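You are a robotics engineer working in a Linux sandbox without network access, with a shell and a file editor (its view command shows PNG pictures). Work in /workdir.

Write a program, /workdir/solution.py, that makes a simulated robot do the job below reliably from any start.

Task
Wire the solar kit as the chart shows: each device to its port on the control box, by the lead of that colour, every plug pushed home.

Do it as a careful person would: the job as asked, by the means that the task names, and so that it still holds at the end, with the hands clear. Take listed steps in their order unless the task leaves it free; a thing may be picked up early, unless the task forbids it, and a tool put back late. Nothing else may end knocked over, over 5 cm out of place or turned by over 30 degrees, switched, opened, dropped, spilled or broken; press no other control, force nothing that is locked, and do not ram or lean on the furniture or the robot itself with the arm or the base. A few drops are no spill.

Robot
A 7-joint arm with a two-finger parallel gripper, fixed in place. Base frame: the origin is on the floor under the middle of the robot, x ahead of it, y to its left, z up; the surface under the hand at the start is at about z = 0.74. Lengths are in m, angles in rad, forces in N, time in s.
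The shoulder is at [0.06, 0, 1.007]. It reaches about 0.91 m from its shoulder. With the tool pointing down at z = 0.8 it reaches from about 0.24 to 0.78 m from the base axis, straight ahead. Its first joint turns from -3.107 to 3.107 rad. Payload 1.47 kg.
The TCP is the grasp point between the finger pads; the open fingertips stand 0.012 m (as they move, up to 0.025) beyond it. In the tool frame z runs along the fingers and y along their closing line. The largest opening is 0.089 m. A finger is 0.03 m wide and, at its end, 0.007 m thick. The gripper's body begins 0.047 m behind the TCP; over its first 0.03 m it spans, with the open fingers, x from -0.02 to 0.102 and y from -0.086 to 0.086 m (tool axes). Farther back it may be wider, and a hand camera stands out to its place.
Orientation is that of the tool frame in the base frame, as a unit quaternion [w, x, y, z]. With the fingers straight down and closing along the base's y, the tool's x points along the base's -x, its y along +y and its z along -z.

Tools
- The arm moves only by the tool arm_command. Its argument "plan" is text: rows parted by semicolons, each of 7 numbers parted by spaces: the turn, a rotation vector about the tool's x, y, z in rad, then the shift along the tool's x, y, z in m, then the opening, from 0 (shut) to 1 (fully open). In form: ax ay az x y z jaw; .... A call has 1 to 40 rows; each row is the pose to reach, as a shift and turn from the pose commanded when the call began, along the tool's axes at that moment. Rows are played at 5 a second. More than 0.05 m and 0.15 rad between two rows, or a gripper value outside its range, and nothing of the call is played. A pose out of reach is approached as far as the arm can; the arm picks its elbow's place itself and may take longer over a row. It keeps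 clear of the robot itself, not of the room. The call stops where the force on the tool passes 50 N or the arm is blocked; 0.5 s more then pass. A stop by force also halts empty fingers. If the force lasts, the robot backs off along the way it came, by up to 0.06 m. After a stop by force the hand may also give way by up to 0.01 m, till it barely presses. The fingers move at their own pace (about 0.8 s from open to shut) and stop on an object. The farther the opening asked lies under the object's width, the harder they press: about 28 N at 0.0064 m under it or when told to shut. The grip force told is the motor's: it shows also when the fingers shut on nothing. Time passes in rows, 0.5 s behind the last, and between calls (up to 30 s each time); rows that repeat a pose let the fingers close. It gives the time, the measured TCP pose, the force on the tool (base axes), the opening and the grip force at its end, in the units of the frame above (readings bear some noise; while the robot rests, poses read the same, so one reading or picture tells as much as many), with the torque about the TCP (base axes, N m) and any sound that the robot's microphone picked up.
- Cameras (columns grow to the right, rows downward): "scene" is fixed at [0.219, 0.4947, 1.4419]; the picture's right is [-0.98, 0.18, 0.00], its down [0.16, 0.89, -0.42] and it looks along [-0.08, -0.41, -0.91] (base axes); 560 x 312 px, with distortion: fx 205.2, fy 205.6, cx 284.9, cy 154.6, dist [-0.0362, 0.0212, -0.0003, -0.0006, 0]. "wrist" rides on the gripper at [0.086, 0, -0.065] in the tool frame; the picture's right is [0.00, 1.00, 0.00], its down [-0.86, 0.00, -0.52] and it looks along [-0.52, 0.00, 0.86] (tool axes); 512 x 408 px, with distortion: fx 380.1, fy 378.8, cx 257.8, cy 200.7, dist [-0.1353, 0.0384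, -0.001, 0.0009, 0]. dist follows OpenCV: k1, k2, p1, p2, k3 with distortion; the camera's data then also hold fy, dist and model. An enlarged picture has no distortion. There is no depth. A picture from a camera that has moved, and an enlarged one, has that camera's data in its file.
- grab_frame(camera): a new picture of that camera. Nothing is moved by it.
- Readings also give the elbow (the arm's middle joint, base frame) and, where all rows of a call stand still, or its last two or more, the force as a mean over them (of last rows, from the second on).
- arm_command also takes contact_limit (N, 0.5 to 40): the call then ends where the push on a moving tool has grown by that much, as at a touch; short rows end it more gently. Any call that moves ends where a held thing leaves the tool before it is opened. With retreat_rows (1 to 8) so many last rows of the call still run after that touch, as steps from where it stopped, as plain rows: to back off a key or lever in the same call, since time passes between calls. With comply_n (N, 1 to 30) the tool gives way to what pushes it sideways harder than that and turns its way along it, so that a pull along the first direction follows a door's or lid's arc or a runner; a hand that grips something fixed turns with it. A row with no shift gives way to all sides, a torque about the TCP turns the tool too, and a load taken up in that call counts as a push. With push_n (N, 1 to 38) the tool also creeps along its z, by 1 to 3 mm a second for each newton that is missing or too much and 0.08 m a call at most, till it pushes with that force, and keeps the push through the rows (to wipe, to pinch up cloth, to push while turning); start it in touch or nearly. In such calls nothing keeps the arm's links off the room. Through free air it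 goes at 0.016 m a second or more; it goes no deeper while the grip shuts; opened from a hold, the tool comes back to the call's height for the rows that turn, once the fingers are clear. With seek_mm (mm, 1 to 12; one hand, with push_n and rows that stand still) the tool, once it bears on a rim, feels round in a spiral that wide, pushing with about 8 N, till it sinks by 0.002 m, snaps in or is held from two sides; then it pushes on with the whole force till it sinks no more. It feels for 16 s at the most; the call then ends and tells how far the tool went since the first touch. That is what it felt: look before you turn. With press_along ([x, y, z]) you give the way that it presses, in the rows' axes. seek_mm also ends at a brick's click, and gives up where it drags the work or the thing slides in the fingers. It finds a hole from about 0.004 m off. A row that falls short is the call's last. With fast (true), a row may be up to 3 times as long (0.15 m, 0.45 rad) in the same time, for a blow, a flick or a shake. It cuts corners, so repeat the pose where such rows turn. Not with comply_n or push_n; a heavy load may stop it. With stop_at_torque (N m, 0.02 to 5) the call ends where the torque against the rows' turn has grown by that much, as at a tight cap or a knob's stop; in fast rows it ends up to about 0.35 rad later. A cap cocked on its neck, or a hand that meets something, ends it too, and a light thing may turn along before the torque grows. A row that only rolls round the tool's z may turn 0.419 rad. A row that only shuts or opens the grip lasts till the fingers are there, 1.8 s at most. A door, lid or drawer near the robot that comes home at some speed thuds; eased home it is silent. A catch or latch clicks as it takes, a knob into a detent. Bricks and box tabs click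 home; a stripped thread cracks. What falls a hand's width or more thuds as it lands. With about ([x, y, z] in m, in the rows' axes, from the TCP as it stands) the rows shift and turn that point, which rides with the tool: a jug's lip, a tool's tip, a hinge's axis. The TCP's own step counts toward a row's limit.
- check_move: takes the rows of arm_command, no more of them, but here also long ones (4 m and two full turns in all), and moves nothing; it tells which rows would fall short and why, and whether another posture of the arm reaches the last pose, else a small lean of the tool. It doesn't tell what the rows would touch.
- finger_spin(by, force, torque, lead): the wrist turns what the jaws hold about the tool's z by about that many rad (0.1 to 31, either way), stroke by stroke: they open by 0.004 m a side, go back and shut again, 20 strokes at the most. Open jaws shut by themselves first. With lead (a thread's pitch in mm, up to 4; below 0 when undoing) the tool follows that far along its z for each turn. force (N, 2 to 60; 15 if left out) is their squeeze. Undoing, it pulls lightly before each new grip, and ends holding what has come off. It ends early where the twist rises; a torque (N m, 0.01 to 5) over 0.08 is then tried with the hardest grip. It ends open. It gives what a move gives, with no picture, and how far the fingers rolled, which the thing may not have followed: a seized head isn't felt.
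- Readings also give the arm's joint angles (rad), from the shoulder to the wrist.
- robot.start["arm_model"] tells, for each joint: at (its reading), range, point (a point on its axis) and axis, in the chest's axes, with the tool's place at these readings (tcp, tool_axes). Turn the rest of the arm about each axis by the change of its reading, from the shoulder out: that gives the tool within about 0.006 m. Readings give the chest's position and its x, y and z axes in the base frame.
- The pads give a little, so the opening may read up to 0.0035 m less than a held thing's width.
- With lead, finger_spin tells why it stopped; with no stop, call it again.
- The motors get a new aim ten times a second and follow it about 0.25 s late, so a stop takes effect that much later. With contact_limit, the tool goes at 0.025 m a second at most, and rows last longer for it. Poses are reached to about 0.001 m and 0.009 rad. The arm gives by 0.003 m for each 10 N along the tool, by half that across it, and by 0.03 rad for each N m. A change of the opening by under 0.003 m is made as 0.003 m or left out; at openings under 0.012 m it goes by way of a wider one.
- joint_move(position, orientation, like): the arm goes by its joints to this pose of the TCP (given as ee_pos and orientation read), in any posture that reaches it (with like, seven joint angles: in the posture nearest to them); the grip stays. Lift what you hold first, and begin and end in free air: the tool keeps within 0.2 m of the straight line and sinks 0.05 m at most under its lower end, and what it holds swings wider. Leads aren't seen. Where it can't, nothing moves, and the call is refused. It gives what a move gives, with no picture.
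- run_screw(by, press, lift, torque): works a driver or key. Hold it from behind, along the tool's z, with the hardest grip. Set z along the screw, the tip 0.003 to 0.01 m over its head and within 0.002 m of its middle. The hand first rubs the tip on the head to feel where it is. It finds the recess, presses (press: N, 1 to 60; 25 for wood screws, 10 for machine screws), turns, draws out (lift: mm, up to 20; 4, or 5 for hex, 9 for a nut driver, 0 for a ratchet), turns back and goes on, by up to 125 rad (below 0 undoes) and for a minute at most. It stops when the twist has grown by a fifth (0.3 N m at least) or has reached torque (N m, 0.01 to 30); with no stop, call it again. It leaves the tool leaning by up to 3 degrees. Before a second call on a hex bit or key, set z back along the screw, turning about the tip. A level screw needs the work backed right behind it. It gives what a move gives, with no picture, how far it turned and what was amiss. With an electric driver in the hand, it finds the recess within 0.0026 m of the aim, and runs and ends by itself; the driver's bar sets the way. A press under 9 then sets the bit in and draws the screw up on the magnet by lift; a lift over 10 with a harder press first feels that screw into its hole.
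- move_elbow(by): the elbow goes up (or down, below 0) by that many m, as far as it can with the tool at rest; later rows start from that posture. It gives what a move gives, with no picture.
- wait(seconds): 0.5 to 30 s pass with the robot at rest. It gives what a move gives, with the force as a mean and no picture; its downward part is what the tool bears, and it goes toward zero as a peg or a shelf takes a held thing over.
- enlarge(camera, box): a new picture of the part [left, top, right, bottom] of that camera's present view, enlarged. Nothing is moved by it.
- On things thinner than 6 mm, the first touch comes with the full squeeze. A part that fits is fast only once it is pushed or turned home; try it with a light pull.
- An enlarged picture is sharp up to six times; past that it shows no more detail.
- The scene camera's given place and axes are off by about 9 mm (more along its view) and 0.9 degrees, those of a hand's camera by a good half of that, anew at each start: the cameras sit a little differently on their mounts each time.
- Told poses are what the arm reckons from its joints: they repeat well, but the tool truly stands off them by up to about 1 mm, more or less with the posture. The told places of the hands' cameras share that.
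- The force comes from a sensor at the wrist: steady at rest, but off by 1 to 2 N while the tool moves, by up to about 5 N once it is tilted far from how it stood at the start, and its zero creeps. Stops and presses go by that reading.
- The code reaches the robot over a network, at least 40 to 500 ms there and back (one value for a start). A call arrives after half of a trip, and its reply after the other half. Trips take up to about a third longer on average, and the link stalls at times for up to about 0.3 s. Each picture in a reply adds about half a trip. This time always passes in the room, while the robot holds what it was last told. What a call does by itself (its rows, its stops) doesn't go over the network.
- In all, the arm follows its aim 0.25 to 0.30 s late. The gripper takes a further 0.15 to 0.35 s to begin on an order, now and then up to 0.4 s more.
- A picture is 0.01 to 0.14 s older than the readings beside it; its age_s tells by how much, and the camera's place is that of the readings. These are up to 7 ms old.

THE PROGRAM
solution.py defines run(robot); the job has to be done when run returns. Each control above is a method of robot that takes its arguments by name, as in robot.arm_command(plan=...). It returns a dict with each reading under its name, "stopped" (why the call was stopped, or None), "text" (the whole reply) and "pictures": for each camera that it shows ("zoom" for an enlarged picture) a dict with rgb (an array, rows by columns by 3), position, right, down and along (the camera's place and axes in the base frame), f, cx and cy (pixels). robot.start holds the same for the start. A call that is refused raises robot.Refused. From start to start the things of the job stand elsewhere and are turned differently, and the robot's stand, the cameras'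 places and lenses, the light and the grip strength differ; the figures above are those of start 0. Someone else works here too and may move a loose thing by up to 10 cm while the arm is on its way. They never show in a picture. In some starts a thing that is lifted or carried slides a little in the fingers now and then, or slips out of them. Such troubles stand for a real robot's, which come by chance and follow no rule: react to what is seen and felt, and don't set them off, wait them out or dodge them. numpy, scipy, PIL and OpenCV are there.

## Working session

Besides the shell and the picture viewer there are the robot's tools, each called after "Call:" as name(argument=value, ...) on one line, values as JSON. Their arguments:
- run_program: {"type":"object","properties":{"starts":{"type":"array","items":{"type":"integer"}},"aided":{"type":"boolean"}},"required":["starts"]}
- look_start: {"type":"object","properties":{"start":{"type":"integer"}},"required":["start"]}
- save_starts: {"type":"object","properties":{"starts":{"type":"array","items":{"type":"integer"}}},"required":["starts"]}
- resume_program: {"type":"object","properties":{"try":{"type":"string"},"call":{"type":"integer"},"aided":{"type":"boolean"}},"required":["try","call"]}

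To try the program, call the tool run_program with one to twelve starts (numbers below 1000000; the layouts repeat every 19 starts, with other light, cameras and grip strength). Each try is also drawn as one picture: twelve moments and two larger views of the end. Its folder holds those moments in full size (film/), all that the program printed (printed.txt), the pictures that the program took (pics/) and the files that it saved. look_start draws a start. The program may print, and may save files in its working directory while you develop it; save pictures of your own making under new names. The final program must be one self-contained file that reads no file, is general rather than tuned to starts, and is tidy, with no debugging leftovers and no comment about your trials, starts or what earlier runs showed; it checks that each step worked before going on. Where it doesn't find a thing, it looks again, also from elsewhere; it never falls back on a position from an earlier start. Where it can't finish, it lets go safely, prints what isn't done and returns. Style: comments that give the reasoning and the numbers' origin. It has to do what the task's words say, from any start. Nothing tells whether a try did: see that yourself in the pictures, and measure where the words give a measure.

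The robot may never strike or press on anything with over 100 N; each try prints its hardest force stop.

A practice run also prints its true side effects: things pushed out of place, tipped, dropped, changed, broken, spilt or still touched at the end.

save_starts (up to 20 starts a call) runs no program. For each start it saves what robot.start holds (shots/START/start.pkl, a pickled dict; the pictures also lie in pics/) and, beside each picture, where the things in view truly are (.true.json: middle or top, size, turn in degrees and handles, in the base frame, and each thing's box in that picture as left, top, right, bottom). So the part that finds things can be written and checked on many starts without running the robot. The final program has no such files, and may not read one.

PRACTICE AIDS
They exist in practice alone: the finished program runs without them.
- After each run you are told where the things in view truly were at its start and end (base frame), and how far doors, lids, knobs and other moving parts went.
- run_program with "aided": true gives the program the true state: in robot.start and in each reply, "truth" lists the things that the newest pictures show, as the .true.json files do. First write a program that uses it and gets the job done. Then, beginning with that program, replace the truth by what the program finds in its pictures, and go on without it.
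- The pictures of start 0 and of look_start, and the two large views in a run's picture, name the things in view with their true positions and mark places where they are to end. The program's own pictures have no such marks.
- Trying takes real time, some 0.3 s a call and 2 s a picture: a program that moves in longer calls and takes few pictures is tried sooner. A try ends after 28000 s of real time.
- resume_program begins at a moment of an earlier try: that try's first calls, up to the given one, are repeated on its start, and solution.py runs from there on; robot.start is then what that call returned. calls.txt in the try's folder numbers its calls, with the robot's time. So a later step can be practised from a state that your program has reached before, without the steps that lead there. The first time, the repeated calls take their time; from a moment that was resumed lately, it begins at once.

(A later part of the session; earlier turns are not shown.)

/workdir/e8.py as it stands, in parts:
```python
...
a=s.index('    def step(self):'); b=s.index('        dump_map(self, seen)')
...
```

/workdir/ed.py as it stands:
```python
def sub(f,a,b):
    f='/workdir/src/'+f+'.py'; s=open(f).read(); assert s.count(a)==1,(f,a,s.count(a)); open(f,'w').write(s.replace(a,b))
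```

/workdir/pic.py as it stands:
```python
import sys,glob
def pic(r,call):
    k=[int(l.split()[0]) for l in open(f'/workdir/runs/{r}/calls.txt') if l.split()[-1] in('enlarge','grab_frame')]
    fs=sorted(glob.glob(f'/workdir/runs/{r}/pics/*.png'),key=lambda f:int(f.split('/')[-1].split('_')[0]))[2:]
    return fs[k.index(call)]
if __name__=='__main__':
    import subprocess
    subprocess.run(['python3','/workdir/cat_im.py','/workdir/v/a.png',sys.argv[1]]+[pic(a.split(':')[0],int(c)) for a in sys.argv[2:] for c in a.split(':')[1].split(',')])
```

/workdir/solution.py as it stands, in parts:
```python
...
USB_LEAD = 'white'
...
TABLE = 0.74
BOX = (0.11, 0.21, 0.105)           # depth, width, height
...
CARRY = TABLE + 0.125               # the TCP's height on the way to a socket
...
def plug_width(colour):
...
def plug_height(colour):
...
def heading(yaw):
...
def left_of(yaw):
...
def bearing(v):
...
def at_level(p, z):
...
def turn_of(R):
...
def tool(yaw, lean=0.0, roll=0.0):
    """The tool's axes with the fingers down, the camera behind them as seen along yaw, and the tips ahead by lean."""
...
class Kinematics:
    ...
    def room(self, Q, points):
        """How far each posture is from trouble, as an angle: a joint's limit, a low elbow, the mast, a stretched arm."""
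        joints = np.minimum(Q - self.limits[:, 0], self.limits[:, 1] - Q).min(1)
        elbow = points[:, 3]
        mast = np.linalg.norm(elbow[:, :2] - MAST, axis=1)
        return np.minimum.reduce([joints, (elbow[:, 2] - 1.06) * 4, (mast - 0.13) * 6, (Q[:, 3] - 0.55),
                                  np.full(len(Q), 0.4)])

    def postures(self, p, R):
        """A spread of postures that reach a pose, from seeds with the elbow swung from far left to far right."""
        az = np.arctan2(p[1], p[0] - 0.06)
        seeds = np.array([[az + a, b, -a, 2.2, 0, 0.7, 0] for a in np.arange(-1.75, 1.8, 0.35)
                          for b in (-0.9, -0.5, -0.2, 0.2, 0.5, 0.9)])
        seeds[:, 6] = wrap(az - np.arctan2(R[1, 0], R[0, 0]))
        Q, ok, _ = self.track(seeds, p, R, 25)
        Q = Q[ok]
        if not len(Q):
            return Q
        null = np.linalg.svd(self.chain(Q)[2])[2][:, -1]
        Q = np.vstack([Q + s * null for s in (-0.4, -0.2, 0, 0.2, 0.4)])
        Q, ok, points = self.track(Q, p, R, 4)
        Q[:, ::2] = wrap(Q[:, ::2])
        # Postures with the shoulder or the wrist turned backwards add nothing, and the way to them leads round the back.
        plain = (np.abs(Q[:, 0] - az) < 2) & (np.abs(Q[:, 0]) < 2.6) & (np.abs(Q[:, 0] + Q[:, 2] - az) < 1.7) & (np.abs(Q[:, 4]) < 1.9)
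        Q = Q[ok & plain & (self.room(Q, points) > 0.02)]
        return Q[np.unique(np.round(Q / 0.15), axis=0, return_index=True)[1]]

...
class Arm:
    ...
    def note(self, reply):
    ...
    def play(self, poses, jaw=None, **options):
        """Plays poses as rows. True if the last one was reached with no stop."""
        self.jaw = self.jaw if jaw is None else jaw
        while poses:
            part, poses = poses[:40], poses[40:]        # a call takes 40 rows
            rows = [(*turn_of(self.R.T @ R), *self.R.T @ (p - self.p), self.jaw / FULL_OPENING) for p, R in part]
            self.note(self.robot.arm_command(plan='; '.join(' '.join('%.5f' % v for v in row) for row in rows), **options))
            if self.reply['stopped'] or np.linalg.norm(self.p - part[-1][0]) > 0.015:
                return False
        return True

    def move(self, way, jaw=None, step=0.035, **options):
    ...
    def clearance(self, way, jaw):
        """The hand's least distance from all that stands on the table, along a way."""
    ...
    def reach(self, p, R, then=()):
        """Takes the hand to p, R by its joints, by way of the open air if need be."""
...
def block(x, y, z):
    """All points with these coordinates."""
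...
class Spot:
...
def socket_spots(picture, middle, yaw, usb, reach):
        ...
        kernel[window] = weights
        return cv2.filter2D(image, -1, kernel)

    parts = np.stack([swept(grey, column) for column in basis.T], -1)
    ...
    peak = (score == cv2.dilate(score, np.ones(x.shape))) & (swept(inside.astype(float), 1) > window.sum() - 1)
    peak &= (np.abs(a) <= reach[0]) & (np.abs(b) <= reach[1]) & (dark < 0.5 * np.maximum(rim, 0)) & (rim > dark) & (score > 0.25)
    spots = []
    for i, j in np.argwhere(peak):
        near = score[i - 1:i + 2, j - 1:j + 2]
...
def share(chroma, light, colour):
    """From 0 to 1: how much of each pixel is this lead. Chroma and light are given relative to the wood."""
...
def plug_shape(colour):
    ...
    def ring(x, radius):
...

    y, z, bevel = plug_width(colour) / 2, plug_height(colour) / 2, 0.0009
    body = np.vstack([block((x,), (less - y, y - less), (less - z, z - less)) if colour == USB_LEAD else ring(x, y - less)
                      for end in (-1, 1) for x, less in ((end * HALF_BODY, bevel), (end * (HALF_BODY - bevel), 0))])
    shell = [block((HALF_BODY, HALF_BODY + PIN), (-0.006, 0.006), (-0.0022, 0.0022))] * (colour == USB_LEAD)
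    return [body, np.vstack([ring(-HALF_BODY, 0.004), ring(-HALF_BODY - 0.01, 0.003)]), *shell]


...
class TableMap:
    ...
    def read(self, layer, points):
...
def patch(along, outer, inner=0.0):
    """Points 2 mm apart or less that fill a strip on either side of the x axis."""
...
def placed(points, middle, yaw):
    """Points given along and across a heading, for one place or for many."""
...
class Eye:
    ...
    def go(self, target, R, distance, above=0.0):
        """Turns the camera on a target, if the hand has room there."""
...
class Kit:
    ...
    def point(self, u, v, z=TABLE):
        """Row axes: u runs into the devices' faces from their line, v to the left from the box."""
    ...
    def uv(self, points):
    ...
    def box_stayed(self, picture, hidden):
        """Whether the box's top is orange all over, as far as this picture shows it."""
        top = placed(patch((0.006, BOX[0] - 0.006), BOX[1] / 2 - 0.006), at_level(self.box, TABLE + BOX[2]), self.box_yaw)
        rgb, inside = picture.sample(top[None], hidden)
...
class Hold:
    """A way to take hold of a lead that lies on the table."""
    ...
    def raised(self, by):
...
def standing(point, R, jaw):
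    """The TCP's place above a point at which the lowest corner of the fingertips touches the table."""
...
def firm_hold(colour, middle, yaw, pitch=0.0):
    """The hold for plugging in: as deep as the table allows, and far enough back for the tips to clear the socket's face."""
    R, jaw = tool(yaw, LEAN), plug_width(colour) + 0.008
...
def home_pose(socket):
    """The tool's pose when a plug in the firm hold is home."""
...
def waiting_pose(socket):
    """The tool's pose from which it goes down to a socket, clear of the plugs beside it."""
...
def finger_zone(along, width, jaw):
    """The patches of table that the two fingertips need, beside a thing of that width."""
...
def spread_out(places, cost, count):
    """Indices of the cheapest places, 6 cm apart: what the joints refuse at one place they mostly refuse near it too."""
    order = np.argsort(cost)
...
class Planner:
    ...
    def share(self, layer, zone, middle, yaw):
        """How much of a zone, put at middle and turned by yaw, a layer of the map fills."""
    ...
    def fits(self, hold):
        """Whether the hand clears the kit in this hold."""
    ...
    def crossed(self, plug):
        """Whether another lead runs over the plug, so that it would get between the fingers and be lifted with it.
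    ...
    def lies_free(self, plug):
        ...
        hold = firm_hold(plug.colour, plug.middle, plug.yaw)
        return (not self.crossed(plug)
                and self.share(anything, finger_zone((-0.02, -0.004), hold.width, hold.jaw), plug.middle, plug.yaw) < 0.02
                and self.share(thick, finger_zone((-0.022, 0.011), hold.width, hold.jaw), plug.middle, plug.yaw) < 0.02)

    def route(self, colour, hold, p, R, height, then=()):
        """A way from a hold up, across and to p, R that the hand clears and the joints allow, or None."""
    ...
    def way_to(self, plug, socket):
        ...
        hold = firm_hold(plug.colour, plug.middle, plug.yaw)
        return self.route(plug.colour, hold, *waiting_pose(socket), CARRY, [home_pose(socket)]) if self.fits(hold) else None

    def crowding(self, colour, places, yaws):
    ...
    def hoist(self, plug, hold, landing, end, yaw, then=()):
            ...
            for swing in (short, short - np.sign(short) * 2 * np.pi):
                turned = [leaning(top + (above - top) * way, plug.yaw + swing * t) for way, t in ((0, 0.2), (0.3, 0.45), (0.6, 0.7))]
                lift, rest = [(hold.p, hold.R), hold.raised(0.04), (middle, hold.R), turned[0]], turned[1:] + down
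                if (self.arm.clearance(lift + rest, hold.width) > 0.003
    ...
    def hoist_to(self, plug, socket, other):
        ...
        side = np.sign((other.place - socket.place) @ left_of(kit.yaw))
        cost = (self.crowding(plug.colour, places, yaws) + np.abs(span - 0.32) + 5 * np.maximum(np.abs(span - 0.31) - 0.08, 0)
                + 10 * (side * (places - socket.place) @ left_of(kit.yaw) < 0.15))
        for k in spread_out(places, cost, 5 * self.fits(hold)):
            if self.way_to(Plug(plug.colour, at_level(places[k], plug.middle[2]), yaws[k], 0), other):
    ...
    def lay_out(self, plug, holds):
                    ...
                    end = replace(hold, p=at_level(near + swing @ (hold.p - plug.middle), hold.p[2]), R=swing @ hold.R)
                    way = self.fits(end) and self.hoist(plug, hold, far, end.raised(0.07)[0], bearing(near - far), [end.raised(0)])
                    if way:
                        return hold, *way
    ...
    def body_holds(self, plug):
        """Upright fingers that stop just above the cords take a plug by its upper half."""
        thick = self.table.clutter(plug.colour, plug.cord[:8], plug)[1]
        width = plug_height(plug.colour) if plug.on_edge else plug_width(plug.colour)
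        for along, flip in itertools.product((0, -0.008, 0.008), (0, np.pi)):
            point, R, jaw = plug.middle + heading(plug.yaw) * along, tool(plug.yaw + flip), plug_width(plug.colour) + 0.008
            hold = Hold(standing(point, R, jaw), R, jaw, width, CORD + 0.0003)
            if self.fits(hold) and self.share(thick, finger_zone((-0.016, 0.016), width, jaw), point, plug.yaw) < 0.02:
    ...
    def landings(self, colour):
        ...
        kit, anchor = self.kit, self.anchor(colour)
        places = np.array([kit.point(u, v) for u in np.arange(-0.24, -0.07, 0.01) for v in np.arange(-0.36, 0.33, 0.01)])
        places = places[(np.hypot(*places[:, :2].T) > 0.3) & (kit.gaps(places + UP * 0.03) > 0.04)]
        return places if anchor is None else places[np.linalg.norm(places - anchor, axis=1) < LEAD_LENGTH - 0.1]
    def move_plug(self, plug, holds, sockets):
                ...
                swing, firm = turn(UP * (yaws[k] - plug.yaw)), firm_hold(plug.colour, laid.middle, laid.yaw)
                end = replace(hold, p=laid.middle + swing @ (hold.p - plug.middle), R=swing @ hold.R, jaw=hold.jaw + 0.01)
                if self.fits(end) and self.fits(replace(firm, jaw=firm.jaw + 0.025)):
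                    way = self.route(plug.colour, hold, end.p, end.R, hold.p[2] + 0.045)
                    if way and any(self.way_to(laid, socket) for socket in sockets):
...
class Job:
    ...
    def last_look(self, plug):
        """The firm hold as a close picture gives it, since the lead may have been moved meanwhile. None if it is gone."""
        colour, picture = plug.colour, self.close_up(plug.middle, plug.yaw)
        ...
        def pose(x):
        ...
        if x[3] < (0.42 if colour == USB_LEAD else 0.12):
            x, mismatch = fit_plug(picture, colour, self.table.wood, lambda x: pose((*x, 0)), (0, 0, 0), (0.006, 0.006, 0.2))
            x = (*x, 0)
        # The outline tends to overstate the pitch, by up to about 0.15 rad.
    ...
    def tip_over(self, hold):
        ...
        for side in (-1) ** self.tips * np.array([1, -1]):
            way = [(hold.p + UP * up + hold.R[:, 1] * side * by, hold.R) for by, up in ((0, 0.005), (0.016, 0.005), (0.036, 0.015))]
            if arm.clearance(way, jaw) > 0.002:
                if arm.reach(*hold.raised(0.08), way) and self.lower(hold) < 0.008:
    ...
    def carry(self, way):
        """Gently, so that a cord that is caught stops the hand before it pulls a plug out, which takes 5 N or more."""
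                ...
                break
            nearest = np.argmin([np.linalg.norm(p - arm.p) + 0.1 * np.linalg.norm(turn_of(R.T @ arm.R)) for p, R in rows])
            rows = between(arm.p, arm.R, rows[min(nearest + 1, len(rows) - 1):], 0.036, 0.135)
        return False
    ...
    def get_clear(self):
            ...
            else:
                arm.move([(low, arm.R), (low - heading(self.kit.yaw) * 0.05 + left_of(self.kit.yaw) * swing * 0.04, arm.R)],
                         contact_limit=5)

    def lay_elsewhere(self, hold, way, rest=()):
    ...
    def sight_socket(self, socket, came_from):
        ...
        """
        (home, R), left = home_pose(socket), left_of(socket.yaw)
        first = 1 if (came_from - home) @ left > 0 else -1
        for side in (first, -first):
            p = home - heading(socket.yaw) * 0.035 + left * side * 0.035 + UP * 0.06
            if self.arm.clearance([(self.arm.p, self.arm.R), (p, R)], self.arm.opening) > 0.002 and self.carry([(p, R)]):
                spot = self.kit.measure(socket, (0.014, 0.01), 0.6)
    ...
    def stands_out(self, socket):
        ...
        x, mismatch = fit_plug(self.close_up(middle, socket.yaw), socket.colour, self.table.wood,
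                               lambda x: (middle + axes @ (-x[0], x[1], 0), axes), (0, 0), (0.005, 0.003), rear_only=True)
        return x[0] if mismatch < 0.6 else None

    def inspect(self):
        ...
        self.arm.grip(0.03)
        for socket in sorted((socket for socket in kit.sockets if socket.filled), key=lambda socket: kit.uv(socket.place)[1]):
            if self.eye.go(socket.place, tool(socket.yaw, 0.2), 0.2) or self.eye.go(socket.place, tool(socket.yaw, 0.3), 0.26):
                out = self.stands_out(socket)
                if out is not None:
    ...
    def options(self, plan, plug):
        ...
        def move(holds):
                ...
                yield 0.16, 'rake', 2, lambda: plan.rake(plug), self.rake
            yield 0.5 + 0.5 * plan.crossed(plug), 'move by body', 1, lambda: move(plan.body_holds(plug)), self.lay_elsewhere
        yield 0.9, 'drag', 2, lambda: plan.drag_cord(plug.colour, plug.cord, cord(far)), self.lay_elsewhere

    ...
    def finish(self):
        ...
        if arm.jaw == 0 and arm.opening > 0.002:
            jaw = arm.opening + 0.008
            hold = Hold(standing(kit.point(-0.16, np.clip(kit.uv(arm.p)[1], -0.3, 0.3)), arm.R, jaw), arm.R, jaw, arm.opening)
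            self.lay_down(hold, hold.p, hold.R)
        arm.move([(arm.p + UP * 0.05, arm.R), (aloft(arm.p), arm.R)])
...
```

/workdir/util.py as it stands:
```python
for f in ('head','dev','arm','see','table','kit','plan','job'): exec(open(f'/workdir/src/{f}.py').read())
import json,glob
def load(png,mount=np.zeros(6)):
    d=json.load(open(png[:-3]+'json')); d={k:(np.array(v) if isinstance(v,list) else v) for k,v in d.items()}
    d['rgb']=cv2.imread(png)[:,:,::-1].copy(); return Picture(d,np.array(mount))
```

```bash
cd /workdir && cp solution.py /tmp/before.py && cat > e10.py <<'EOF'
from ed import sub
sub('arm','"""How far each posture is from trouble, as an angle: a joint\'s limit, a low elbow, the mast, a stretched arm."""','"""Each posture\'s distance from trouble, as an angle: a joint\'s limit, a low elbow, the mast, full stretch."""')
sub('arm','# Postures with the shoulder or the wrist turned backwards add nothing, and the way to them leads round the back.','# Postures with the shoulder or wrist turned backwards add nothing, and the way to them leads round the back.')
sub('arm','plain = (np.abs(Q[:, 0] - az) < 2) & (np.abs(Q[:, 0]) < 2.6) & (np.abs(Q[:, 0] + Q[:, 2] - az) < 1.7) & (np.abs(Q[:, 4]) < 1.9)',
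 'plain = ((np.abs(Q[:, 0] - az) < 2) & (np.abs(Q[:, 0]) < 2.6)\n                 & (np.abs(Q[:, 0] + Q[:, 2] - az) < 1.7) & (np.abs(Q[:, 4]) < 1.9))')
sub('arm',"""            self.note(self.robot.arm_command(plan='; '.join(' '.join('%.5f' % v for v in row) for row in rows), **options))""",
"""            plan = '; '.join(' '.join('%.5f' % v for v in row) for row in rows)
            self.note(self.robot.arm_command(plan=plan, **options))""")
sub('see',"    peak &= (np.abs(a) <= reach[0]) & (np.abs(b) <= reach[1]) & (dark < 0.5 * np.maximum(rim, 0)) & (rim > dark) & (score > 0.25)",
"    peak &= (np.abs(a) <= reach[0]) & (np.abs(b) <= reach[1])\n    peak &= (dark < 0.5 * np.maximum(rim, 0)) & (rim > dark) & (score > 0.25)")
sub('see',"block((x,), (less - y, y - less), (less - z, z - less)) if colour == USB_LEAD else ring(x, y - less)\n",
"block((x,), (less - y, y - less), (less - z, z - less))\n                      if colour == USB_LEAD else ring(x, y - less)\n")
sub('kit',"""        top = placed(patch((0.006, BOX[0] - 0.006), BOX[1] / 2 - 0.006), at_level(self.box, TABLE + BOX[2]), self.box_yaw)""",
"""        edge = at_level(self.box, TABLE + BOX[2])
        top = placed(patch((0.006, BOX[0] - 0.006), BOX[1] / 2 - 0.006), edge, self.box_yaw)""")
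sub('plan','as deep as the table allows, and far enough back for the tips to clear the socket\'s face."""','as deep as the table allows, and so far back that the tips clear the socket\'s face."""')
sub('plan','what the joints refuse at one place they mostly refuse near it too."""','what the joints refuse at one place they mostly refuse nearby."""')
sub('plan',"""        return (not self.crossed(plug)
                and self.share(anything, finger_zone((-0.02, -0.004), hold.width, hold.jaw), plug.middle, plug.yaw) < 0.02
                and self.share(thick, finger_zone((-0.022, 0.011), hold.width, hold.jaw), plug.middle, plug.yaw) < 0.02)
""","""        return not self.crossed(plug) and all(
            self.share(layer, finger_zone(along, hold.width, hold.jaw), plug.middle, plug.yaw) < 0.02
            for layer, along in ((anything, (-0.02, -0.004)), (thick, (-0.022, 0.011))))
""")
sub('plan',"""        return self.route(plug.colour, hold, *waiting_pose(socket), CARRY, [home_pose(socket)]) if self.fits(hold) else None
""","""        if not self.fits(hold):
            return None
        return self.route(plug.colour, hold, *waiting_pose(socket), CARRY, [home_pose(socket)])
""")
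sub('plan',"plug.yaw + swing * t) for way, t in ((0, 0.2), (0.3, 0.45), (0.6, 0.7))]","plug.yaw + swing * t)\n                          for way, t in ((0, 0.2), (0.3, 0.45), (0.6, 0.7))]")
sub('plan',"np.abs(span - 0.32) + 5 * np.maximum(np.abs(span - 0.31) - 0.08, 0)\n","np.abs(span - 0.32)\n                + 5 * np.maximum(np.abs(span - 0.31) - 0.08, 0)\n")
sub('plan',"end.raised(0.07)[0], bearing(near - far), [end.raised(0)])","end.raised(0.07)[0], bearing(near - far),\n                                                        [end.raised(0)])")
sub('plan',"""            point, R, jaw = plug.middle + heading(plug.yaw) * along, tool(plug.yaw + flip), plug_width(plug.colour) + 0.008
""","""            point, R = plug.middle + heading(plug.yaw) * along, tool(plug.yaw + flip)
""")
sub('plan',"""        width = plug_height(plug.colour) if plug.on_edge else plug_width(plug.colour)
""","""        width = plug_height(plug.colour) if plug.on_edge else plug_width(plug.colour)
        jaw = plug_width(plug.colour) + 0.008
""")
sub('plan',"for u in np.arange(-0.24, -0.07, 0.01) for v in","for u in np.arange(-0.24, -0.07, 0.01)\n                           for v in")
sub('plan',"R=swing @ hold.R, jaw=hold.jaw + 0.01)\n                if self.fits(end) and","R=swing @ hold.R,\n                              jaw=hold.jaw + 0.01)\n                if self.fits(end) and")
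sub('job','since the lead may have been moved meanwhile. None if it is gone."""','since the lead may have been moved. None if it is gone."""')
sub('job',"lambda x: pose((*x, 0)), (0, 0, 0), (0.006, 0.006, 0.2))","lambda x: pose((*x, 0)),\n                                   (0, 0, 0), (0.006, 0.006, 0.2))")
sub('job',"* side * by, hold.R) for by, up in","* side * by, hold.R)\n                   for by, up in")
sub('job',"np.linalg.norm(turn_of(R.T @ arm.R)) for p, R in rows])","np.linalg.norm(turn_of(R.T @ arm.R))\n                                 for p, R in rows])")
sub('job',"""                arm.move([(low, arm.R), (low - heading(self.kit.yaw) * 0.05 + left_of(self.kit.yaw) * swing * 0.04, arm.R)],
                         contact_limit=5)
""","""                aside = low - heading(self.kit.yaw) * 0.05 + left_of(self.kit.yaw) * swing * 0.04
                arm.move([(low, arm.R), (aside, arm.R)], contact_limit=5)
""")
sub('job',"if self.arm.clearance([(self.arm.p, self.arm.R), (p, R)], self.arm.opening) > 0.002 and self.carry([(p, R)]):","if arm.clearance([(arm.p, arm.R), (p, R)], arm.opening) > 0.002 and self.carry([(p, R)]):")
sub('job',"        (home, R), left = home_pose(socket), left_of(socket.yaw)\n","        arm, (home, R), left = self.arm, home_pose(socket), left_of(socket.yaw)\n")
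sub('job',"(0, 0), (0.005, 0.003), rear_only=True)","(0, 0), (0.005, 0.003),\n                               rear_only=True)")
sub('job',"""        for socket in sorted((socket for socket in kit.sockets if socket.filled), key=lambda socket: kit.uv(socket.place)[1]):
            if self.eye.go(socket.place, tool(socket.yaw, 0.2), 0.2) or self.eye.go(socket.place, tool(socket.yaw, 0.3), 0.26):
""","""        filled = [socket for socket in kit.sockets if socket.filled]
        for socket in sorted(filled, key=lambda socket: kit.uv(socket.place)[1]):
            if any(self.eye.go(socket.place, tool(socket.yaw, lean), far) for lean, far in ((0.2, 0.2), (0.3, 0.26))):
""")
sub('job',"""            yield 0.5 + 0.5 * plan.crossed(plug), 'move by body', 1, lambda: move(plan.body_holds(plug)), self.lay_elsewhere
""","""            cost = 1.0 if plan.crossed(plug) else 0.5
            yield cost, 'move by body', 1, lambda: move(plan.body_holds(plug)), self.lay_elsewhere
""")
sub('job',"""            jaw = arm.opening + 0.008
            hold = Hold(standing(kit.point(-0.16, np.clip(kit.uv(arm.p)[1], -0.3, 0.3)), arm.R, jaw), arm.R, jaw, arm.opening)
""","""            jaw, place = arm.opening + 0.008, kit.point(-0.16, np.clip(kit.uv(arm.p)[1], -0.3, 0.3))
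            hold = Hold(standing(place, arm.R, jaw), arm.R, jaw, arm.opening)
""")
EOF
python3 e10.py && python3 strip.py && python3 -c "import solution" && awk 'length>120 {print FNR": "$0}' solution.py; python3 -m pyflakes solution.py 2>&1 | head; diff /tmp/before.py solution.py | grep '^>' | cut -c1-125; grep -n "print\|time\." solution.py
```

```text
1758 lines; longest 120 0
python3.13: No module named pyflakes
>         """Each posture's distance from trouble, as an angle: a joint's limit, a low elbow, the mast, full stretch."""
>         # Postures with the shoulder or wrist turned backwards add nothing, and the way to them leads round the back.
>         plain = ((np.abs(Q[:, 0] - az) < 2) & (np.abs(Q[:, 0]) < 2.6)
>                  & (np.abs(Q[:, 0] + Q[:, 2] - az) < 1.7) & (np.abs(Q[:, 4]) < 1.9))
>             plan = '; '.join(' '.join('%.5f' % v for v in row) for row in rows)
>             self.note(self.robot.arm_command(plan=plan, **options))
>     peak &= (np.abs(a) <= reach[0]) & (np.abs(b) <= reach[1])
>     peak &= (dark < 0.5 * np.maximum(rim, 0)) & (rim > dark) & (score > 0.25)
>     body = np.vstack([block((x,), (less - y, y - less), (less - z, z - less))
>                       if colour == USB_LEAD else ring(x, y - less)
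>         edge = at_level(self.box, TABLE + BOX[2])
>         top = placed(patch((0.006, BOX[0] - 0.006), BOX[1] / 2 - 0.006), edge, self.box_yaw)
>     """The hold for plugging in: as deep as the table allows, and so far back that the tips clear the socket's face."""
>     """Indices of the cheapest places, 6 cm apart: what the joints refuse at one place they mostly refuse nearby."""
>         return not self.crossed(plug) and all(
>             self.share(layer, finger_zone(along, hold.width, hold.jaw), plug.middle, plug.yaw) < 0.02
>             for layer, along in ((anything, (-0.02, -0.004)), (thick, (-0.022, 0.011))))
>         if not self.fits(hold):
>             return None
>         return self.route(plug.colour, hold, *waiting_pose(socket), CARRY, [home_pose(socket)])
>                 turned = [leaning(top + (above - top) * way, plug.yaw + swing * t)
>                           for way, t in ((0, 0.2), (0.3, 0.45), (0.6, 0.7))]
>         cost = (self.crowding(plug.colour, places, yaws) + np.abs(span - 0.32)
>                 + 5 * np.maximum(np.abs(span - 0.31) - 0.08, 0)
>                     way = self.fits(end) and self.hoist(plug, hold, far, end.raised(0.07)[0], bearing(near - far),
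>                                                         [end.raised(0)])
>         jaw = plug_width(plug.colour) + 0.008
>             point, R = plug.middle + heading(plug.yaw) * along, tool(plug.yaw + flip)
>         places = np.array([kit.point(u, v) for u in np.arange(-0.24, -0.07, 0.01)
>                            for v in np.arange(-0.36, 0.33, 0.01)])
>                 end = replace(hold, p=laid.middle + swing @ (hold.p - plug.middle), R=swing @ hold.R,
>                               jaw=hold.jaw + 0.01)
>         """The firm hold as a close picture gives it, since the lead may have been moved. None if it is gone."""
>             x, mismatch = fit_plug(picture, colour, self.table.wood, lambda x: pose((*x, 0)),
>                                    (0, 0, 0), (0.006, 0.006, 0.2))
>             way = [(hold.p + UP * up + hold.R[:, 1] * side * by, hold.R)
>                    for by, up in ((0, 0.005), (0.016, 0.005), (0.036, 0.015))]
>             nearest = np.argmin([np.linalg.norm(p - arm.p) + 0.1 * np.linalg.norm(turn_of(R.T @ arm.R))
>                                  for p, R in rows])
>                 aside = low - heading(self.kit.yaw) * 0.05 + left_of(self.kit.yaw) * swing * 0.04
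>                 arm.move([(low, arm.R), (aside, arm.R)], contact_limit=5)
>         arm, (home, R), left = self.arm, home_pose(socket), left_of(socket.yaw)
>             if arm.clearance([(arm.p, arm.R), (p, R)], arm.opening) > 0.002 and self.carry([(p, R)]):
>                                lambda x: (middle + axes @ (-x[0], x[1], 0), axes), (0, 0), (0.005, 0.003),
>                                rear_only=True)
>         filled = [socket for socket in kit.sockets if socket.filled]
>         for socket in sorted(filled, key=lambda socket: kit.uv(socket.place)[1]):
>             if any(self.eye.go(socket.place, tool(socket.yaw, lean), far) for lean, far in ((0.2, 0.2), (0.3, 0.26))):
>             cost = 1.0 if plan.crossed(plug) else 0.5
>             yield cost, 'move by body', 1, lambda: move(plan.body_holds(plug)), self.lay_elsewhere
>             jaw, place = arm.opening + 0.008, kit.point(-0.16, np.clip(kit.uv(arm.p)[1], -0.3, 0.3))
>             hold = Hold(standing(place, arm.R, jaw), arm.R, jaw, arm.opening)
1727:                print('Not done: the %s lead is not %s the %s.' % (
1745:                # Nothing could be done. New pictures may show more, and what failed once may work the next time.
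1756:        print('Stopped, since the robot refused a move:', refusal)
```

```bash
cd /workdir && python3 - <<'EOF'
import symtable, builtins, solution
src=open('solution.py').read()
def walk(t):
    for s in t.get_symbols():
        if s.is_global() and s.is_referenced() and not hasattr(solution,s.get_name()) and not hasattr(builtins,s.get_name()):
            print('undefined',t.get_name(),s.get_name())
    for c in t.get_children(): walk(c)
walk(symtable.symtable(src,'s','exec'))
import re,ast
names=[n.name for n in ast.walk(ast.parse(src)) if isinstance(n,(ast.FunctionDef,ast.ClassDef))]+[k for k in vars(solution) if k.isupper()]
print('unused',[n for n in names if len(re.findall(r'\b'+n+r'\b',src))<2])
EOF
cp -r src src_045; cp solution.py solution_045.py
```

```text
unused []
```

Call:
run_program(starts=[47,48,60,69,77,78])

```text
start 47: the program ran to its end; ended at 1099 s after 447 calls; force stops 0; side effects: none; picture: runs/045_start47/film.png
truly, at the start (base frame, m): yellow lead middle [0.375, 0.085, 0.746]; yellow plug middle [0.364, -0.054, 0.746], turned -174.0 degrees; yellow plug middle [0.408, -0.05, 0.746], turned -174.0 degrees; red lead middle [0.308, -0.259, 0.742]; red plug middle [0.277, -0.123, 0.746], turned 3.0 degrees; red plug middle [0.322, -0.12, 0.746], turned 3.0 degrees; blue lead middle [0.358, 0.191, 0.742]; blue plug middle [0.313, 0.06, 0.746], turned 170.0 degrees; blue plug middle [0.357, 0.052, 0.746], turned 170.0 degrees; green lead middle [0.513, 0.111, 0.742]; green plug middle [0.456, -0.011, 0.746], turned 156.0 degrees; green plug middle [0.497, -0.03, 0.746], turned 156.0 degrees; white lead middle [0.466, -0.308, 0.742]; white plug middle [0.481, -0.169, 0.745], turned -16.0 degrees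; white plug middle [0.524, -0.182, 0.745], turned -16.0 degrees; control box middle [0.64, -0.029, 0.793], turned -100.0 degrees
truly, at the end (base frame, m): yellow lead middle [0.442, 0.157, 0.754]; yellow plug middle [0.584, 0.058, 0.776], turned -100.0 degrees; yellow plug middle [0.54, 0.27, 0.777], turned 89.0 degrees; red lead middle [0.485, 0.104, 0.758]; red plug middle [0.577, 0.02, 0.776], turned -98.0 degrees; red plug middle [0.539, 0.15, 0.777], turned 92.0 degrees; blue lead middle [0.442, -0.088, 0.754]; blue plug middle [0.571, -0.018, 0.776], turned -98.0 degrees; blue plug middle [0.541, -0.19, 0.777], turned -90.0 degrees; green lead middle [0.49, -0.19, 0.755]; green plug middle [0.565, -0.055, 0.776], turned -98.0 degrees; green plug middle [0.541, -0.3, 0.777], turned 91.0 degrees; white lead middle [0.46, -0.258, 0.75]; white plug middle [0.558, -0.093, 0.776], turned -96.0 degrees

start 48: the program ran to its end; ended at 1434 s after 611 calls; force stops 0; side effects: none; picture: runs/045_start48/film.png
truly, at the start (base frame, m): yellow lead middle [0.522, 0.161, 0.742]; yellow plug middle [0.49, 0.025, 0.746], turned 176.0 degrees; yellow plug middle [0.535, 0.022, 0.746], turned 176.0 degrees; red lead middle [0.306, -0.187, 0.742]; red plug middle [0.297, -0.048, 0.746], turned -6.0 degrees; red plug middle [0.342, -0.052, 0.746], turned -6.0 degrees; blue lead middle [0.363, 0.224, 0.742]; blue plug middle [0.325, 0.089, 0.746], turned 174.0 degrees; blue plug middle [0.37, 0.084, 0.746], turned 174.0 degrees; green lead middle [0.518, 0.251, 0.743]; green plug middle [0.479, 0.126, 0.746], turned 156.0 degrees; green plug middle [0.52, 0.108, 0.746], turned 156.0 degrees; white lead middle [0.482, -0.229, 0.742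]; white plug middle [0.417, -0.11, 0.745], turned 26.0 degrees; white plug middle [0.457, -0.09, 0.745], turned 26.0 degrees; control box middle [0.628, 0.083, 0.793], turned -93.0 degrees
truly, at the end (base frame, m): yellow lead middle [0.468, 0.283, 0.759]; yellow plug middle [0.562, 0.162, 0.775], turned -93.0 degrees; yellow plug middle [0.54, 0.37, 0.776], turned -90.0 degrees; red lead middle [0.512, 0.248, 0.756]; red plug middle [0.56, 0.125, 0.776], turned -95.0 degrees; red plug middle [0.54, 0.25, 0.776], turned 91.0 degrees; blue lead middle [0.435, 0.005, 0.759]; blue plug middle [0.558, 0.086, 0.776], turned 88.0 degrees; green lead middle [0.48, -0.083, 0.77]; green plug middle [0.556, 0.048, 0.776], turned -94.0 degrees; white lead middle [0.458, -0.162, 0.75]; white plug middle [0.555, 0.009, 0.776], turned -90.0 degrees

start 60: the program ran to its end; ended at 1286 s after 592 calls; force stops 0; side effects: none; picture: runs/045_start60/film.png
truly, at the start (base frame, m): yellow lead middle [0.411, 0.161, 0.742]; yellow plug middle [0.409, 0.021, 0.746], turned -171.0 degrees; yellow plug middle [0.454, 0.028, 0.746], turned -171.0 degrees; red lead middle [0.358, -0.238, 0.742]; blue lead middle [0.227, 0.172, 0.742]; blue plug middle [0.228, 0.033, 0.746], turned -171.0 degrees; blue plug middle [0.272, 0.04, 0.746], turned -171.0 degrees; green lead middle [0.393, 0.301, 0.743]; green plug middle [0.417, 0.164, 0.746], turned -161.0 degrees; green plug middle [0.46, 0.179, 0.746], turned -161.0 degrees; white lead middle [0.458, -0.225, 0.742]; white plug middle [0.403, -0.103, 0.745], turned 22.0 degrees; white plug middle [0.445, -0.086, 0.745], turned 22.0 degrees; control box middle [0.587, 0.073, 0.793], turned -92.0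 degrees; wiring chart middle [0.778, 0.205, 0.891], turned -86.0 degrees
truly, at the end (base frame, m): yellow lead middle [0.39, 0.248, 0.754]; yellow plug middle [0.52, 0.148, 0.776], turned -91.0 degrees; yellow plug middle [0.489, 0.37, 0.776], turned 90.0 degrees; red lead middle [0.454, 0.23, 0.757]; red plug middle [0.519, 0.11, 0.776], turned -92.0 degrees; red plug middle [0.49, 0.25, 0.777], turned 91.0 degrees; blue lead middle [0.388, 0.007, 0.759]; blue plug middle [0.519, 0.071, 0.776], turned 90.0 degrees; green lead middle [0.404, -0.078, 0.754]; green plug middle [0.519, 0.033, 0.776], turned -89.0 degrees; white lead middle [0.435, -0.169, 0.758]; white plug middle [0.517, -0.006, 0.776], turned -86.0 degrees

start 69: the program ran to its end; ended at 1220 s after 569 calls; force stops 0; side effects: none; picture: runs/045_start69/film.png
truly, at the start (base frame, m): yellow lead middle [0.272, 0.327, 0.743]; yellow plug middle [0.399, 0.274, 0.746], turned -103.0 degrees; yellow plug middle [0.409, 0.318, 0.746], turned -103.0 degrees; red lead middle [0.362, 0.029, 0.726]; red plug middle [0.306, 0.155, 0.747], turned 10.0 degrees; red plug middle [0.352, 0.162, 0.747], turned 9.0 degrees; blue lead middle [0.145, 0.453, 0.742]; blue plug middle [0.175, 0.317, 0.746], turned -158.0 degrees; blue plug middle [0.216, 0.333, 0.746], turned -158.0 degrees; green lead middle [0.204, 0.585, 0.742]; green plug middle [0.298, 0.483, 0.746], turned -128.0 degrees; green plug middle [0.326, 0.518, 0.746], turned -128.0 degrees; white lead middle [0.607, 0.155, 0.742]; white plug middle [0.475, 0.201, 0.745], turned 62.0 degrees; white plug middle [0.497, 0.241, 0.745], turned 62.0 degrees; control box middle [0.498, 0.484, 0.793], turned -39.0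 degrees
truly, at the end (base frame, m): yellow lead middle [0.26, 0.454, 0.76]; yellow plug middle [0.395, 0.477, 0.776], turned -38.0 degrees; yellow plug middle [0.227, 0.607, 0.776], turned -43.0 degrees; red lead middle [0.313, 0.437, 0.759]; red plug middle [0.423, 0.453, 0.776], turned -39.0 degrees; red plug middle [0.311, 0.522, 0.777], turned 138.0 degrees; blue lead middle [0.46, 0.276, 0.764]; blue plug middle [0.454, 0.43, 0.776], turned -40.0 degrees; blue plug middle [0.552, 0.282, 0.776], turned 137.0 degrees; green lead middle [0.526, 0.242, 0.76]; green plug middle [0.484, 0.406, 0.776], turned -39.0 degrees; green plug middle [0.629, 0.205, 0.776], turned 135.0 degrees; white lead middle [0.553, 0.182, 0.75]; white plug middle [0.514, 0.38, 0.776], turned -34.0 degrees; white plug middle [0.721, 0.113, 0.776], turned 135.0 degrees

start 77: the program ran to its end; ended at 1050 s after 446 calls; force stops 0; side effects: none; picture: runs/045_start77/film.png
truly, at the start (base frame, m): yellow lead middle [0.474, 0.184, 0.742]; yellow plug middle [0.387, 0.075, 0.746], turned 151.0 degrees; yellow plug middle [0.426, 0.053, 0.746], turned 151.0 degrees; red lead middle [0.383, -0.136, 0.743]; red plug middle [0.296, -0.029, 0.746], turned 37.0 degrees; red plug middle [0.332, -0.006, 0.746], turned 30.0 degrees; blue lead middle [0.331, 0.355, 0.742]; blue plug middle [0.295, 0.22, 0.746], turned 174.0 degrees; blue plug middle [0.34, 0.216, 0.746], turned 174.0 degrees; green lead middle [0.523, 0.344, 0.761]; green plug middle [0.46, 0.228, 0.746], turned 152.0 degrees; green plug middle [0.502, 0.209, 0.746], turned 154.0 degrees; white lead middle [0.445, -0.18, 0.743]; white plug middle [0.479, -0.045, 0.745], turned -24.0 degrees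; white plug middle [0.52, -0.064, 0.745], turned -23.0 degrees; control box middle [0.605, 0.129, 0.793], turned -85.0 degrees
truly, at the end (base frame, m): yellow lead middle [0.416, 0.306, 0.753]; yellow plug middle [0.53, 0.2, 0.776], turned -86.0 degrees; yellow plug middle [0.54, 0.42, 0.776], turned 92.0 degrees; red lead middle [0.47, 0.274, 0.757]; red plug middle [0.533, 0.162, 0.776], turned -85.0 degrees; red plug middle [0.54, 0.3, 0.776], turned 90.0 degrees; blue lead middle [0.447, 0.022, 0.768]; blue plug middle [0.536, 0.124, 0.776], turned -86.0 degrees; blue plug middle [0.54, -0.041, 0.776], turned 92.0 degrees; green lead middle [0.426, -0.006, 0.762]; green plug middle [0.541, -0.15, 0.776], turned 94.0 degrees; green plug middle [0.539, 0.086, 0.776], turned -85.0 degrees; white lead middle [0.47, -0.124, 0.759]; white plug middle [0.542, 0.048, 0.776], turned -84.0 degrees; white plug middle [0.54, -0.28, 0.776], turned -88.0 degrees; control box middle [0.605, 0.129, 0.793], turned -85.0 degrees

start 78: the program ran to its end; ended at 2274 s after 1088 calls; force stops 0; side effects: none; picture: runs/045_start78/film.png
truly, at the start (base frame, m): yellow lead middle [0.224, 0.468, 0.742]; yellow plug middle [0.307, 0.356, 0.746], turned -134.0 degrees; yellow plug middle [0.338, 0.389, 0.746], turned -134.0 degrees; red lead middle [0.499, 0.171, 0.744]; red plug middle [0.361, 0.168, 0.746], turned 81.0 degrees; red plug middle [0.363, 0.19, 0.746], turned 93.0 degrees; blue lead middle [0.074, 0.46, 0.742]; blue plug middle [0.158, 0.348, 0.746], turned -134.0 degrees; blue plug middle [0.189, 0.381, 0.746], turned -134.0 degrees; green lead middle [0.281, 0.55, 0.742]; green plug middle [0.352, 0.43, 0.746], turned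 -140.0 degrees; green plug middle [0.386, 0.459, 0.746], turned -140.0 degrees; white lead middle [0.477, 0.231, 0.744]; white plug middle [0.39, 0.335, 0.745], turned 32.0 degrees; white plug middle [0.425, 0.363, 0.745], turned 29.0 degrees; control box middle [0.488, 0.504, 0.793], turned -58.0 degrees
truly, at the end (base frame, m): yellow lead middle [0.228, 0.517, 0.754]; yellow plug middle [0.389, 0.531, 0.776], turned -59.0 degrees; yellow plug middle [0.227, 0.679, 0.776], turned 135.0 degrees; red lead middle [0.261, 0.441, 0.761]; red plug middle [0.165, 0.529, 0.751], turned 117.0 degrees; red plug middle [0.409, 0.499, 0.777], turned -56.0 degrees; blue lead middle [0.407, 0.331, 0.762]; blue plug middle [0.429, 0.466, 0.776], turned -57.0 degrees; blue plug middle [0.551, 0.354, 0.776], turned -46.0 degrees; green lead middle [0.463, 0.266, 0.758]; green plug middle [0.449, 0.434, 0.775], turned -58.0 degrees; green plug middle [0.629, 0.275, 0.776], turned 135.0 degrees; white lead middle [0.53, 0.232, 0.766]; white plug middle [0.47, 0.401, 0.775], turned -53.0 degrees; white plug middle [0.72, 0.184, 0.777], turned 131.0 degrees
Not done: the red lead is not in the round lamp.
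```

```bash
cd /workdir && ls runs/045_start78 && cat runs/045_start*/printed.txt; ls runs/045_start78/pics | wc -l; head -5 runs/045_start78/calls.txt; awk '{print $NF}' runs/045_start78/calls.txt | sort | uniq -c
```

```text
calls.txt
film
film.png
pics
printed.txt
solution.py
Not done: the red lead is not in the round lamp.
316
1 1.6 s joint_move
2 1.7 s grab_frame
3 3.4 s arm_command
4 5.4 s joint_move
5 5.5 s enlarge
    735 arm_command
     46 enlarge
    110 grab_frame
    191 joint_move
      6 wait
```

View /workdir/runs/045_start78/film.png

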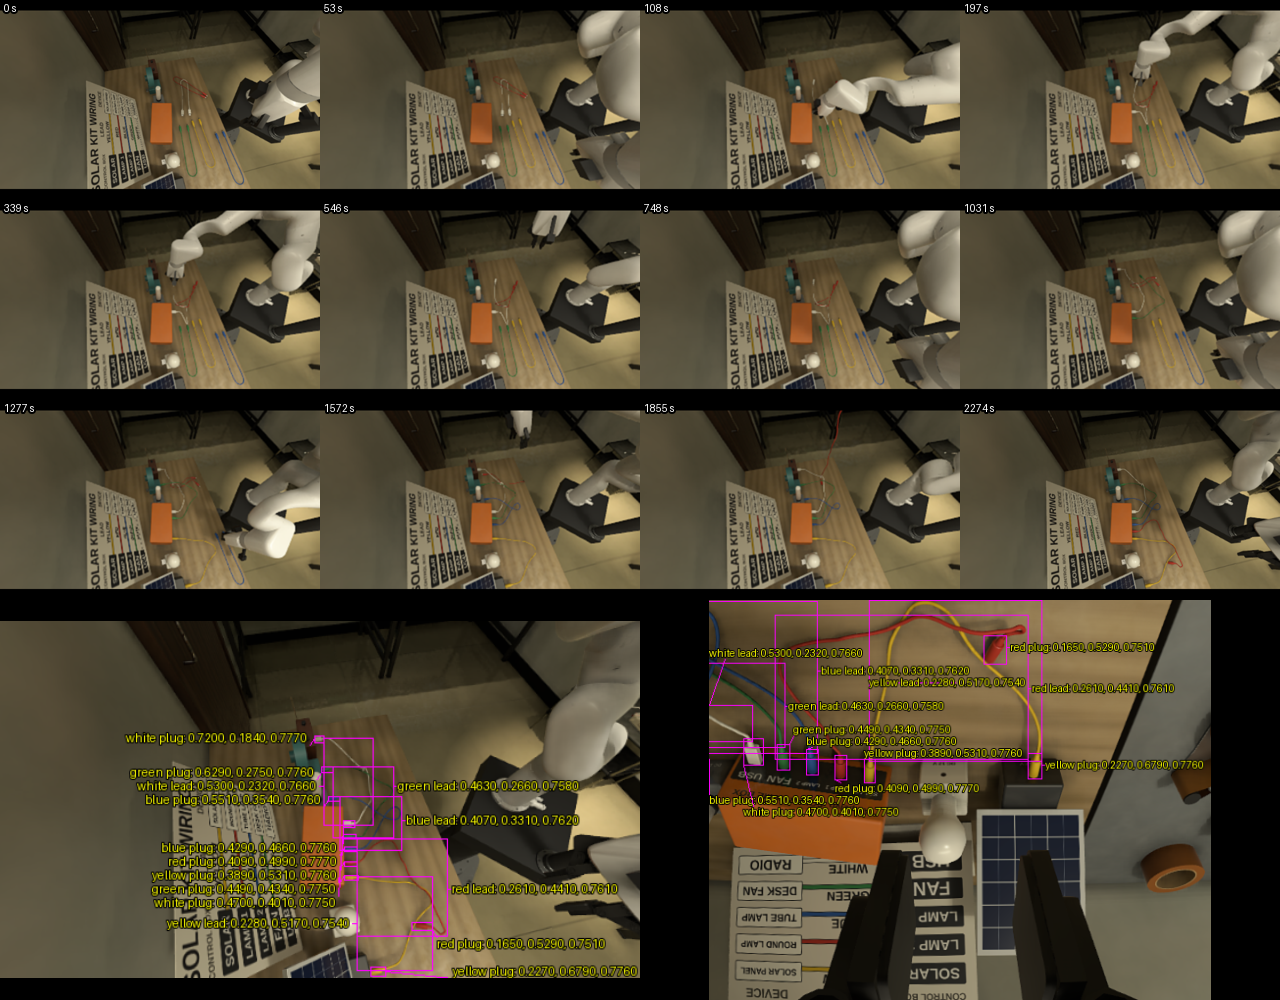

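```bash
cd /workdir && python3 - <<'EOF'
L=[l.split() for l in open('runs/045_start78/calls.txt')]
s='';r=0;g=0
for l in L:
    c={'arm_command':'a','joint_move':'J','grab_frame':'G','enlarge':'E','wait':'W'}[l[-1]]
    if c=='G':
        g+=1
        if g>2 and (g-3)%3==0: print(s); r+=1; s='%2d call %s t %s '%(r,l[0],l[1])
    s+=c
print(s)
EOF
cat cat_im.py; cat runs/045_start78/pics/0*_wrist.json | head -c 600; cat t33.py; sed -n 1,60p t16.py
```

```text
JGaJEJEJJEaJEJEJEJEJEJaGJ
 1 call 26 t 47.9 GJGaJJEaaaaaaWaaEaaaaaaaaaaaaaaaaaaJaGJ
 2 call 65 t 142.6 GJGaJJEaaaaaaJaGJ
 3 call 82 t 180.8 GJGaJJaaaaaaJaGJ
 4 call 98 t 215.9 GJGaJJEaaaaaaJaGJ
 5 call 115 t 252.4 GJGaJJaaaaaaJaGJ
 6 call 131 t 290.4 GJGaJJEaaaaaaJaGJ
 7 call 148 t 327.7 GJGaJJaaaaaaJaGJ
 8 call 164 t 363.2 GJGaJJEaaaaaaJaGJ
 9 call 181 t 399.3 GJGaJJaaaaaaJaGJ
10 call 197 t 435.0 GJGaJJaaaaaaJaGJ
11 call 213 t 472.9 GJGaJJaaaaaaaaaJaGJ
12 call 232 t 515.6 GJGaJJaaaaaaJaGJ
13 call 248 t 551.3 GJGaJJaaaaaaaaaaJaGJ
14 call 268 t 594.8 GJGaJJaaaaaaaaaaJaGJ
15 call 288 t 641.5 GJGaJJEaaaaaaJaGJ
16 call 305 t 678.2 GJGaJJaaaaaaJaGJ
17 call 321 t 715.9 GJGaJEaaaaaJaGJ
18 call 336 t 746.3 GJGaJEaaaaaJaGJ
19 call 351 t 775.8 GJGaJEaaaaaaaaaaJaGJ
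20 call 371 t 849.8 GJGaJJEaaaaaaaEaaaaaaaaaaaaaaaaaaaaaJaGJ
21 call 411 t 931.0 GJGaJEaaaaaaWaaEaaaaaaaaaaaaaaaaaJaGJ
22 call 448 t 1025.4 GJGaJJEaaaaaaEaaaaaaaaaaaaaaaaaJaGJ
23 call 483 t 1092.3 GJGaJEaaaaaaWaaEaaaaaaaaaaaaaaaaaaJaGJ
24 call 521 t 1180.4 GJGaJJEaaaaaaaEaaaaaaaaaaaaaaaaaaaaJaGJ
25 call 560 t 1261.2 GJGaJEaaaaaaWaaEaaaaaaaaaaaaaaaaaJaGJ
26 call 597 t 1351.5 GJGaJEaaaaaaEaaaaaaaaaaaaaaaaaaaaaJaGJ
27 call 635 t 1423.6 GJGaJaaaaaaaaaJaGJ
28 call 653 t 1495.2 GJGaJEaaaaaaaaaaJaGJ
29 call 673 t 1574.5 GJGaJJaaaaaaaaaaaaaJaGJ
30 call 696 t 1653.5 GJGaJJaaaaaJaGJ
31 call 711 t 1689.1 GJGaJJaaaaaJaGJ
32 call 726 t 1723.1 GJGaJJaaaaaJaGJ
33 call 741 t 1768.1 GJGaJJaaaaaaaaaaJaGJ
34 call 761 t 1817.9 GJGaJJEaaaaaaWaaEaaaaaaaaaaaaaaaaaaaaaaaaaaaaaaaaaaaaaaaaaaaaaaaaaaaaaaaaaaaaaaaaaaaaaaaaaaaaaaaaaaaaaaaaaaaaaaaaaaaaaaaaaaaaaaaaaaaaaaaaaaaaaaaaaaaaaaaaaaaaaaaaaaaaaaaaaaaaaaaaaaaaaaaaaaaaaaaaaaaaaaaaaaaaaaaaaaaaaaaaaaaaaaaaaaaaaaaaaaaaaaaaaaaaaaaaaaaJGJ
35 call 1016 t 2122.6 GJGJGaJEaaaaaaWaaEaaaaaaaaaaaaaaaaaaaJa
36 call 1055 t 2212.5 GJGJGaJaaaaaaJJEJEJEJEJJEJEJEJEJEa
import sys, cv2, numpy as np
out=sys.argv[1]; nc=int(sys.argv[2]); fs=sys.argv[3:]
ims=[cv2.imread(f) for f in fs]
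H=max(i.shape[0] for i in ims); W=max(i.shape[1] for i in ims)
g=[]
for f,i in zip(fs,ims):
    c=np.zeros((H,W,3),np.uint8); c[:i.shape[0],:i.shape[1]]=i
    cv2.putText(c,f.split('/')[-1][:-4],(4,14),0,0.5,(0,255,255),1); g.append(c)
while len(g)%nc: g.append(np.zeros((H,W,3),np.uint8))
cv2.imwrite(out,np.vstack([np.hstack(g[k:k+nc]) for k in range(0,len(g),nc)]))
{"position": [0.1313, 0.3662, 1.1395], "right": [-0.0, 1.0, 0.0006], "down": [0.8561, -0.0003, 0.5168], "along": [0.5168, 0.0005, -0.8561], "f": 380.1, "cx": 257.8, "cy": 200.7, "fy": 378.8, "dist": [-0.1353, 0.0384, -0.001, 0.0009, 0], "model": "radial", "age_s": 0.05}{"position": [0.1878, 0.1988, 1.1843], "right": [-0.7322, 0.6812, 0.0034], "down": [0.5846, 0.6257, 0.5165], "along": [0.3497, 0.3802, -0.8562], "f": 380.1, "cx": 257.8, "cy": 200.7, "fy": 378.8, "dist": [-0.1353, 0.0384, -0.001, 0.0009, 0], "model": "radial", "age_s": 0.045}{"position": [0.4639, 0.0998, 1.1734], "right": [-0.70import cv2,glob,numpy as np,sys
T=[]
for c in sys.argv[2].split(','):
    im=cv2.resize(cv2.imread('runs/%s/map_%03d.png'%(sys.argv[1],int(c))),None,fx=.5,fy=.5,interpolation=cv2.INTER_AREA); cv2.putText(im,c,(2,14),0,0.5,(0,255,255),1); T.append(im)
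T+=[T[0]*0]*(-len(T)%3); cv2.imwrite('v/a.png',np.vstack([np.hstack(T[i:i+3]) for i in range(0,len(T),3)]))
exec(open('util.py').read())
import pickle,sys,time
log=print
class Rb: pass
def restore(f):
    S=pickle.load(open(f,'rb')); r=Rb(); r.start=dict(S['start'],ft_force=[0,0,0],text=''); job=Job.__new__(Job); job.arm=Arm(r); job.arm.q=S['q']
    e=Rb(); e.arm=job.arm; job.eye=e; k=job.kit=Kit(e); k.origin,k.yaw=S['origin'],S['yaw']; k.set_box(S['box'],S['box_yaw']); job.arm.gap=k.gap
    for s,(p,y,f) in zip(k.sockets,S['sockets']): s.place,s.yaw,s.filled=p,y,f
    M=job.table=TableMap(k.origin,k.yaw,k.is_open); job.tried=S['tried']; job.refused=[]
    for c,v in S['layers'].items(): a=cv2.imdecode(v,0)/np.float32(255); M.layers[c][:len(a)]=a
    return job
if __name__=='__main__':
  for f in sys.argv[1:]:
    job=restore(f); plan=Planner(job.kit,job.table); print(f)
    for c in TINTS:
        ss=job.open_sockets(c)
        for p in job.table.plugs(c)[:len(ss)]:
            t=time.time(); print(c,np.round(job.kit.uv(p.middle),2),job.table.covers(p),'free',plan.lies_free(p),end=' ')
            w=plan.hoist_to(p,*ss); print('  NONE' if not w else '',end=''); print('%.1f'%(time.time()-t)) if not w else None
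```

```bash
cd /workdir && python3 pic.py 3 045_start78:$(grep -n "enlarge" runs/045_start78/calls.txt | awk -F'[: ]' '$2>64 && $2<400 {printf "%s,",$2}' | sed 's/,$//'); grep enlarge runs/045_start78/calls.txt | awk '{printf "%s ",$1}'; python3 -c "
import cv2; i=cv2.imread('v/a.png'); print(i.shape); cv2.imwrite('v/a.png',cv2.resize(i,None,fx=.8,fy=.8,interpolation=cv2.INTER_AREA))"
```

```text
5 7 10 13 15 17 19 21 32 42 71 104 137 170 294 326 341 356 377 385 416 426 454 461 488 498 527 535 565 575 602 609 658 767 777 1023 1033 1070 1072 1074 1076 1079 1081 1083 1085 1087 (1640, 1536, 3)
```

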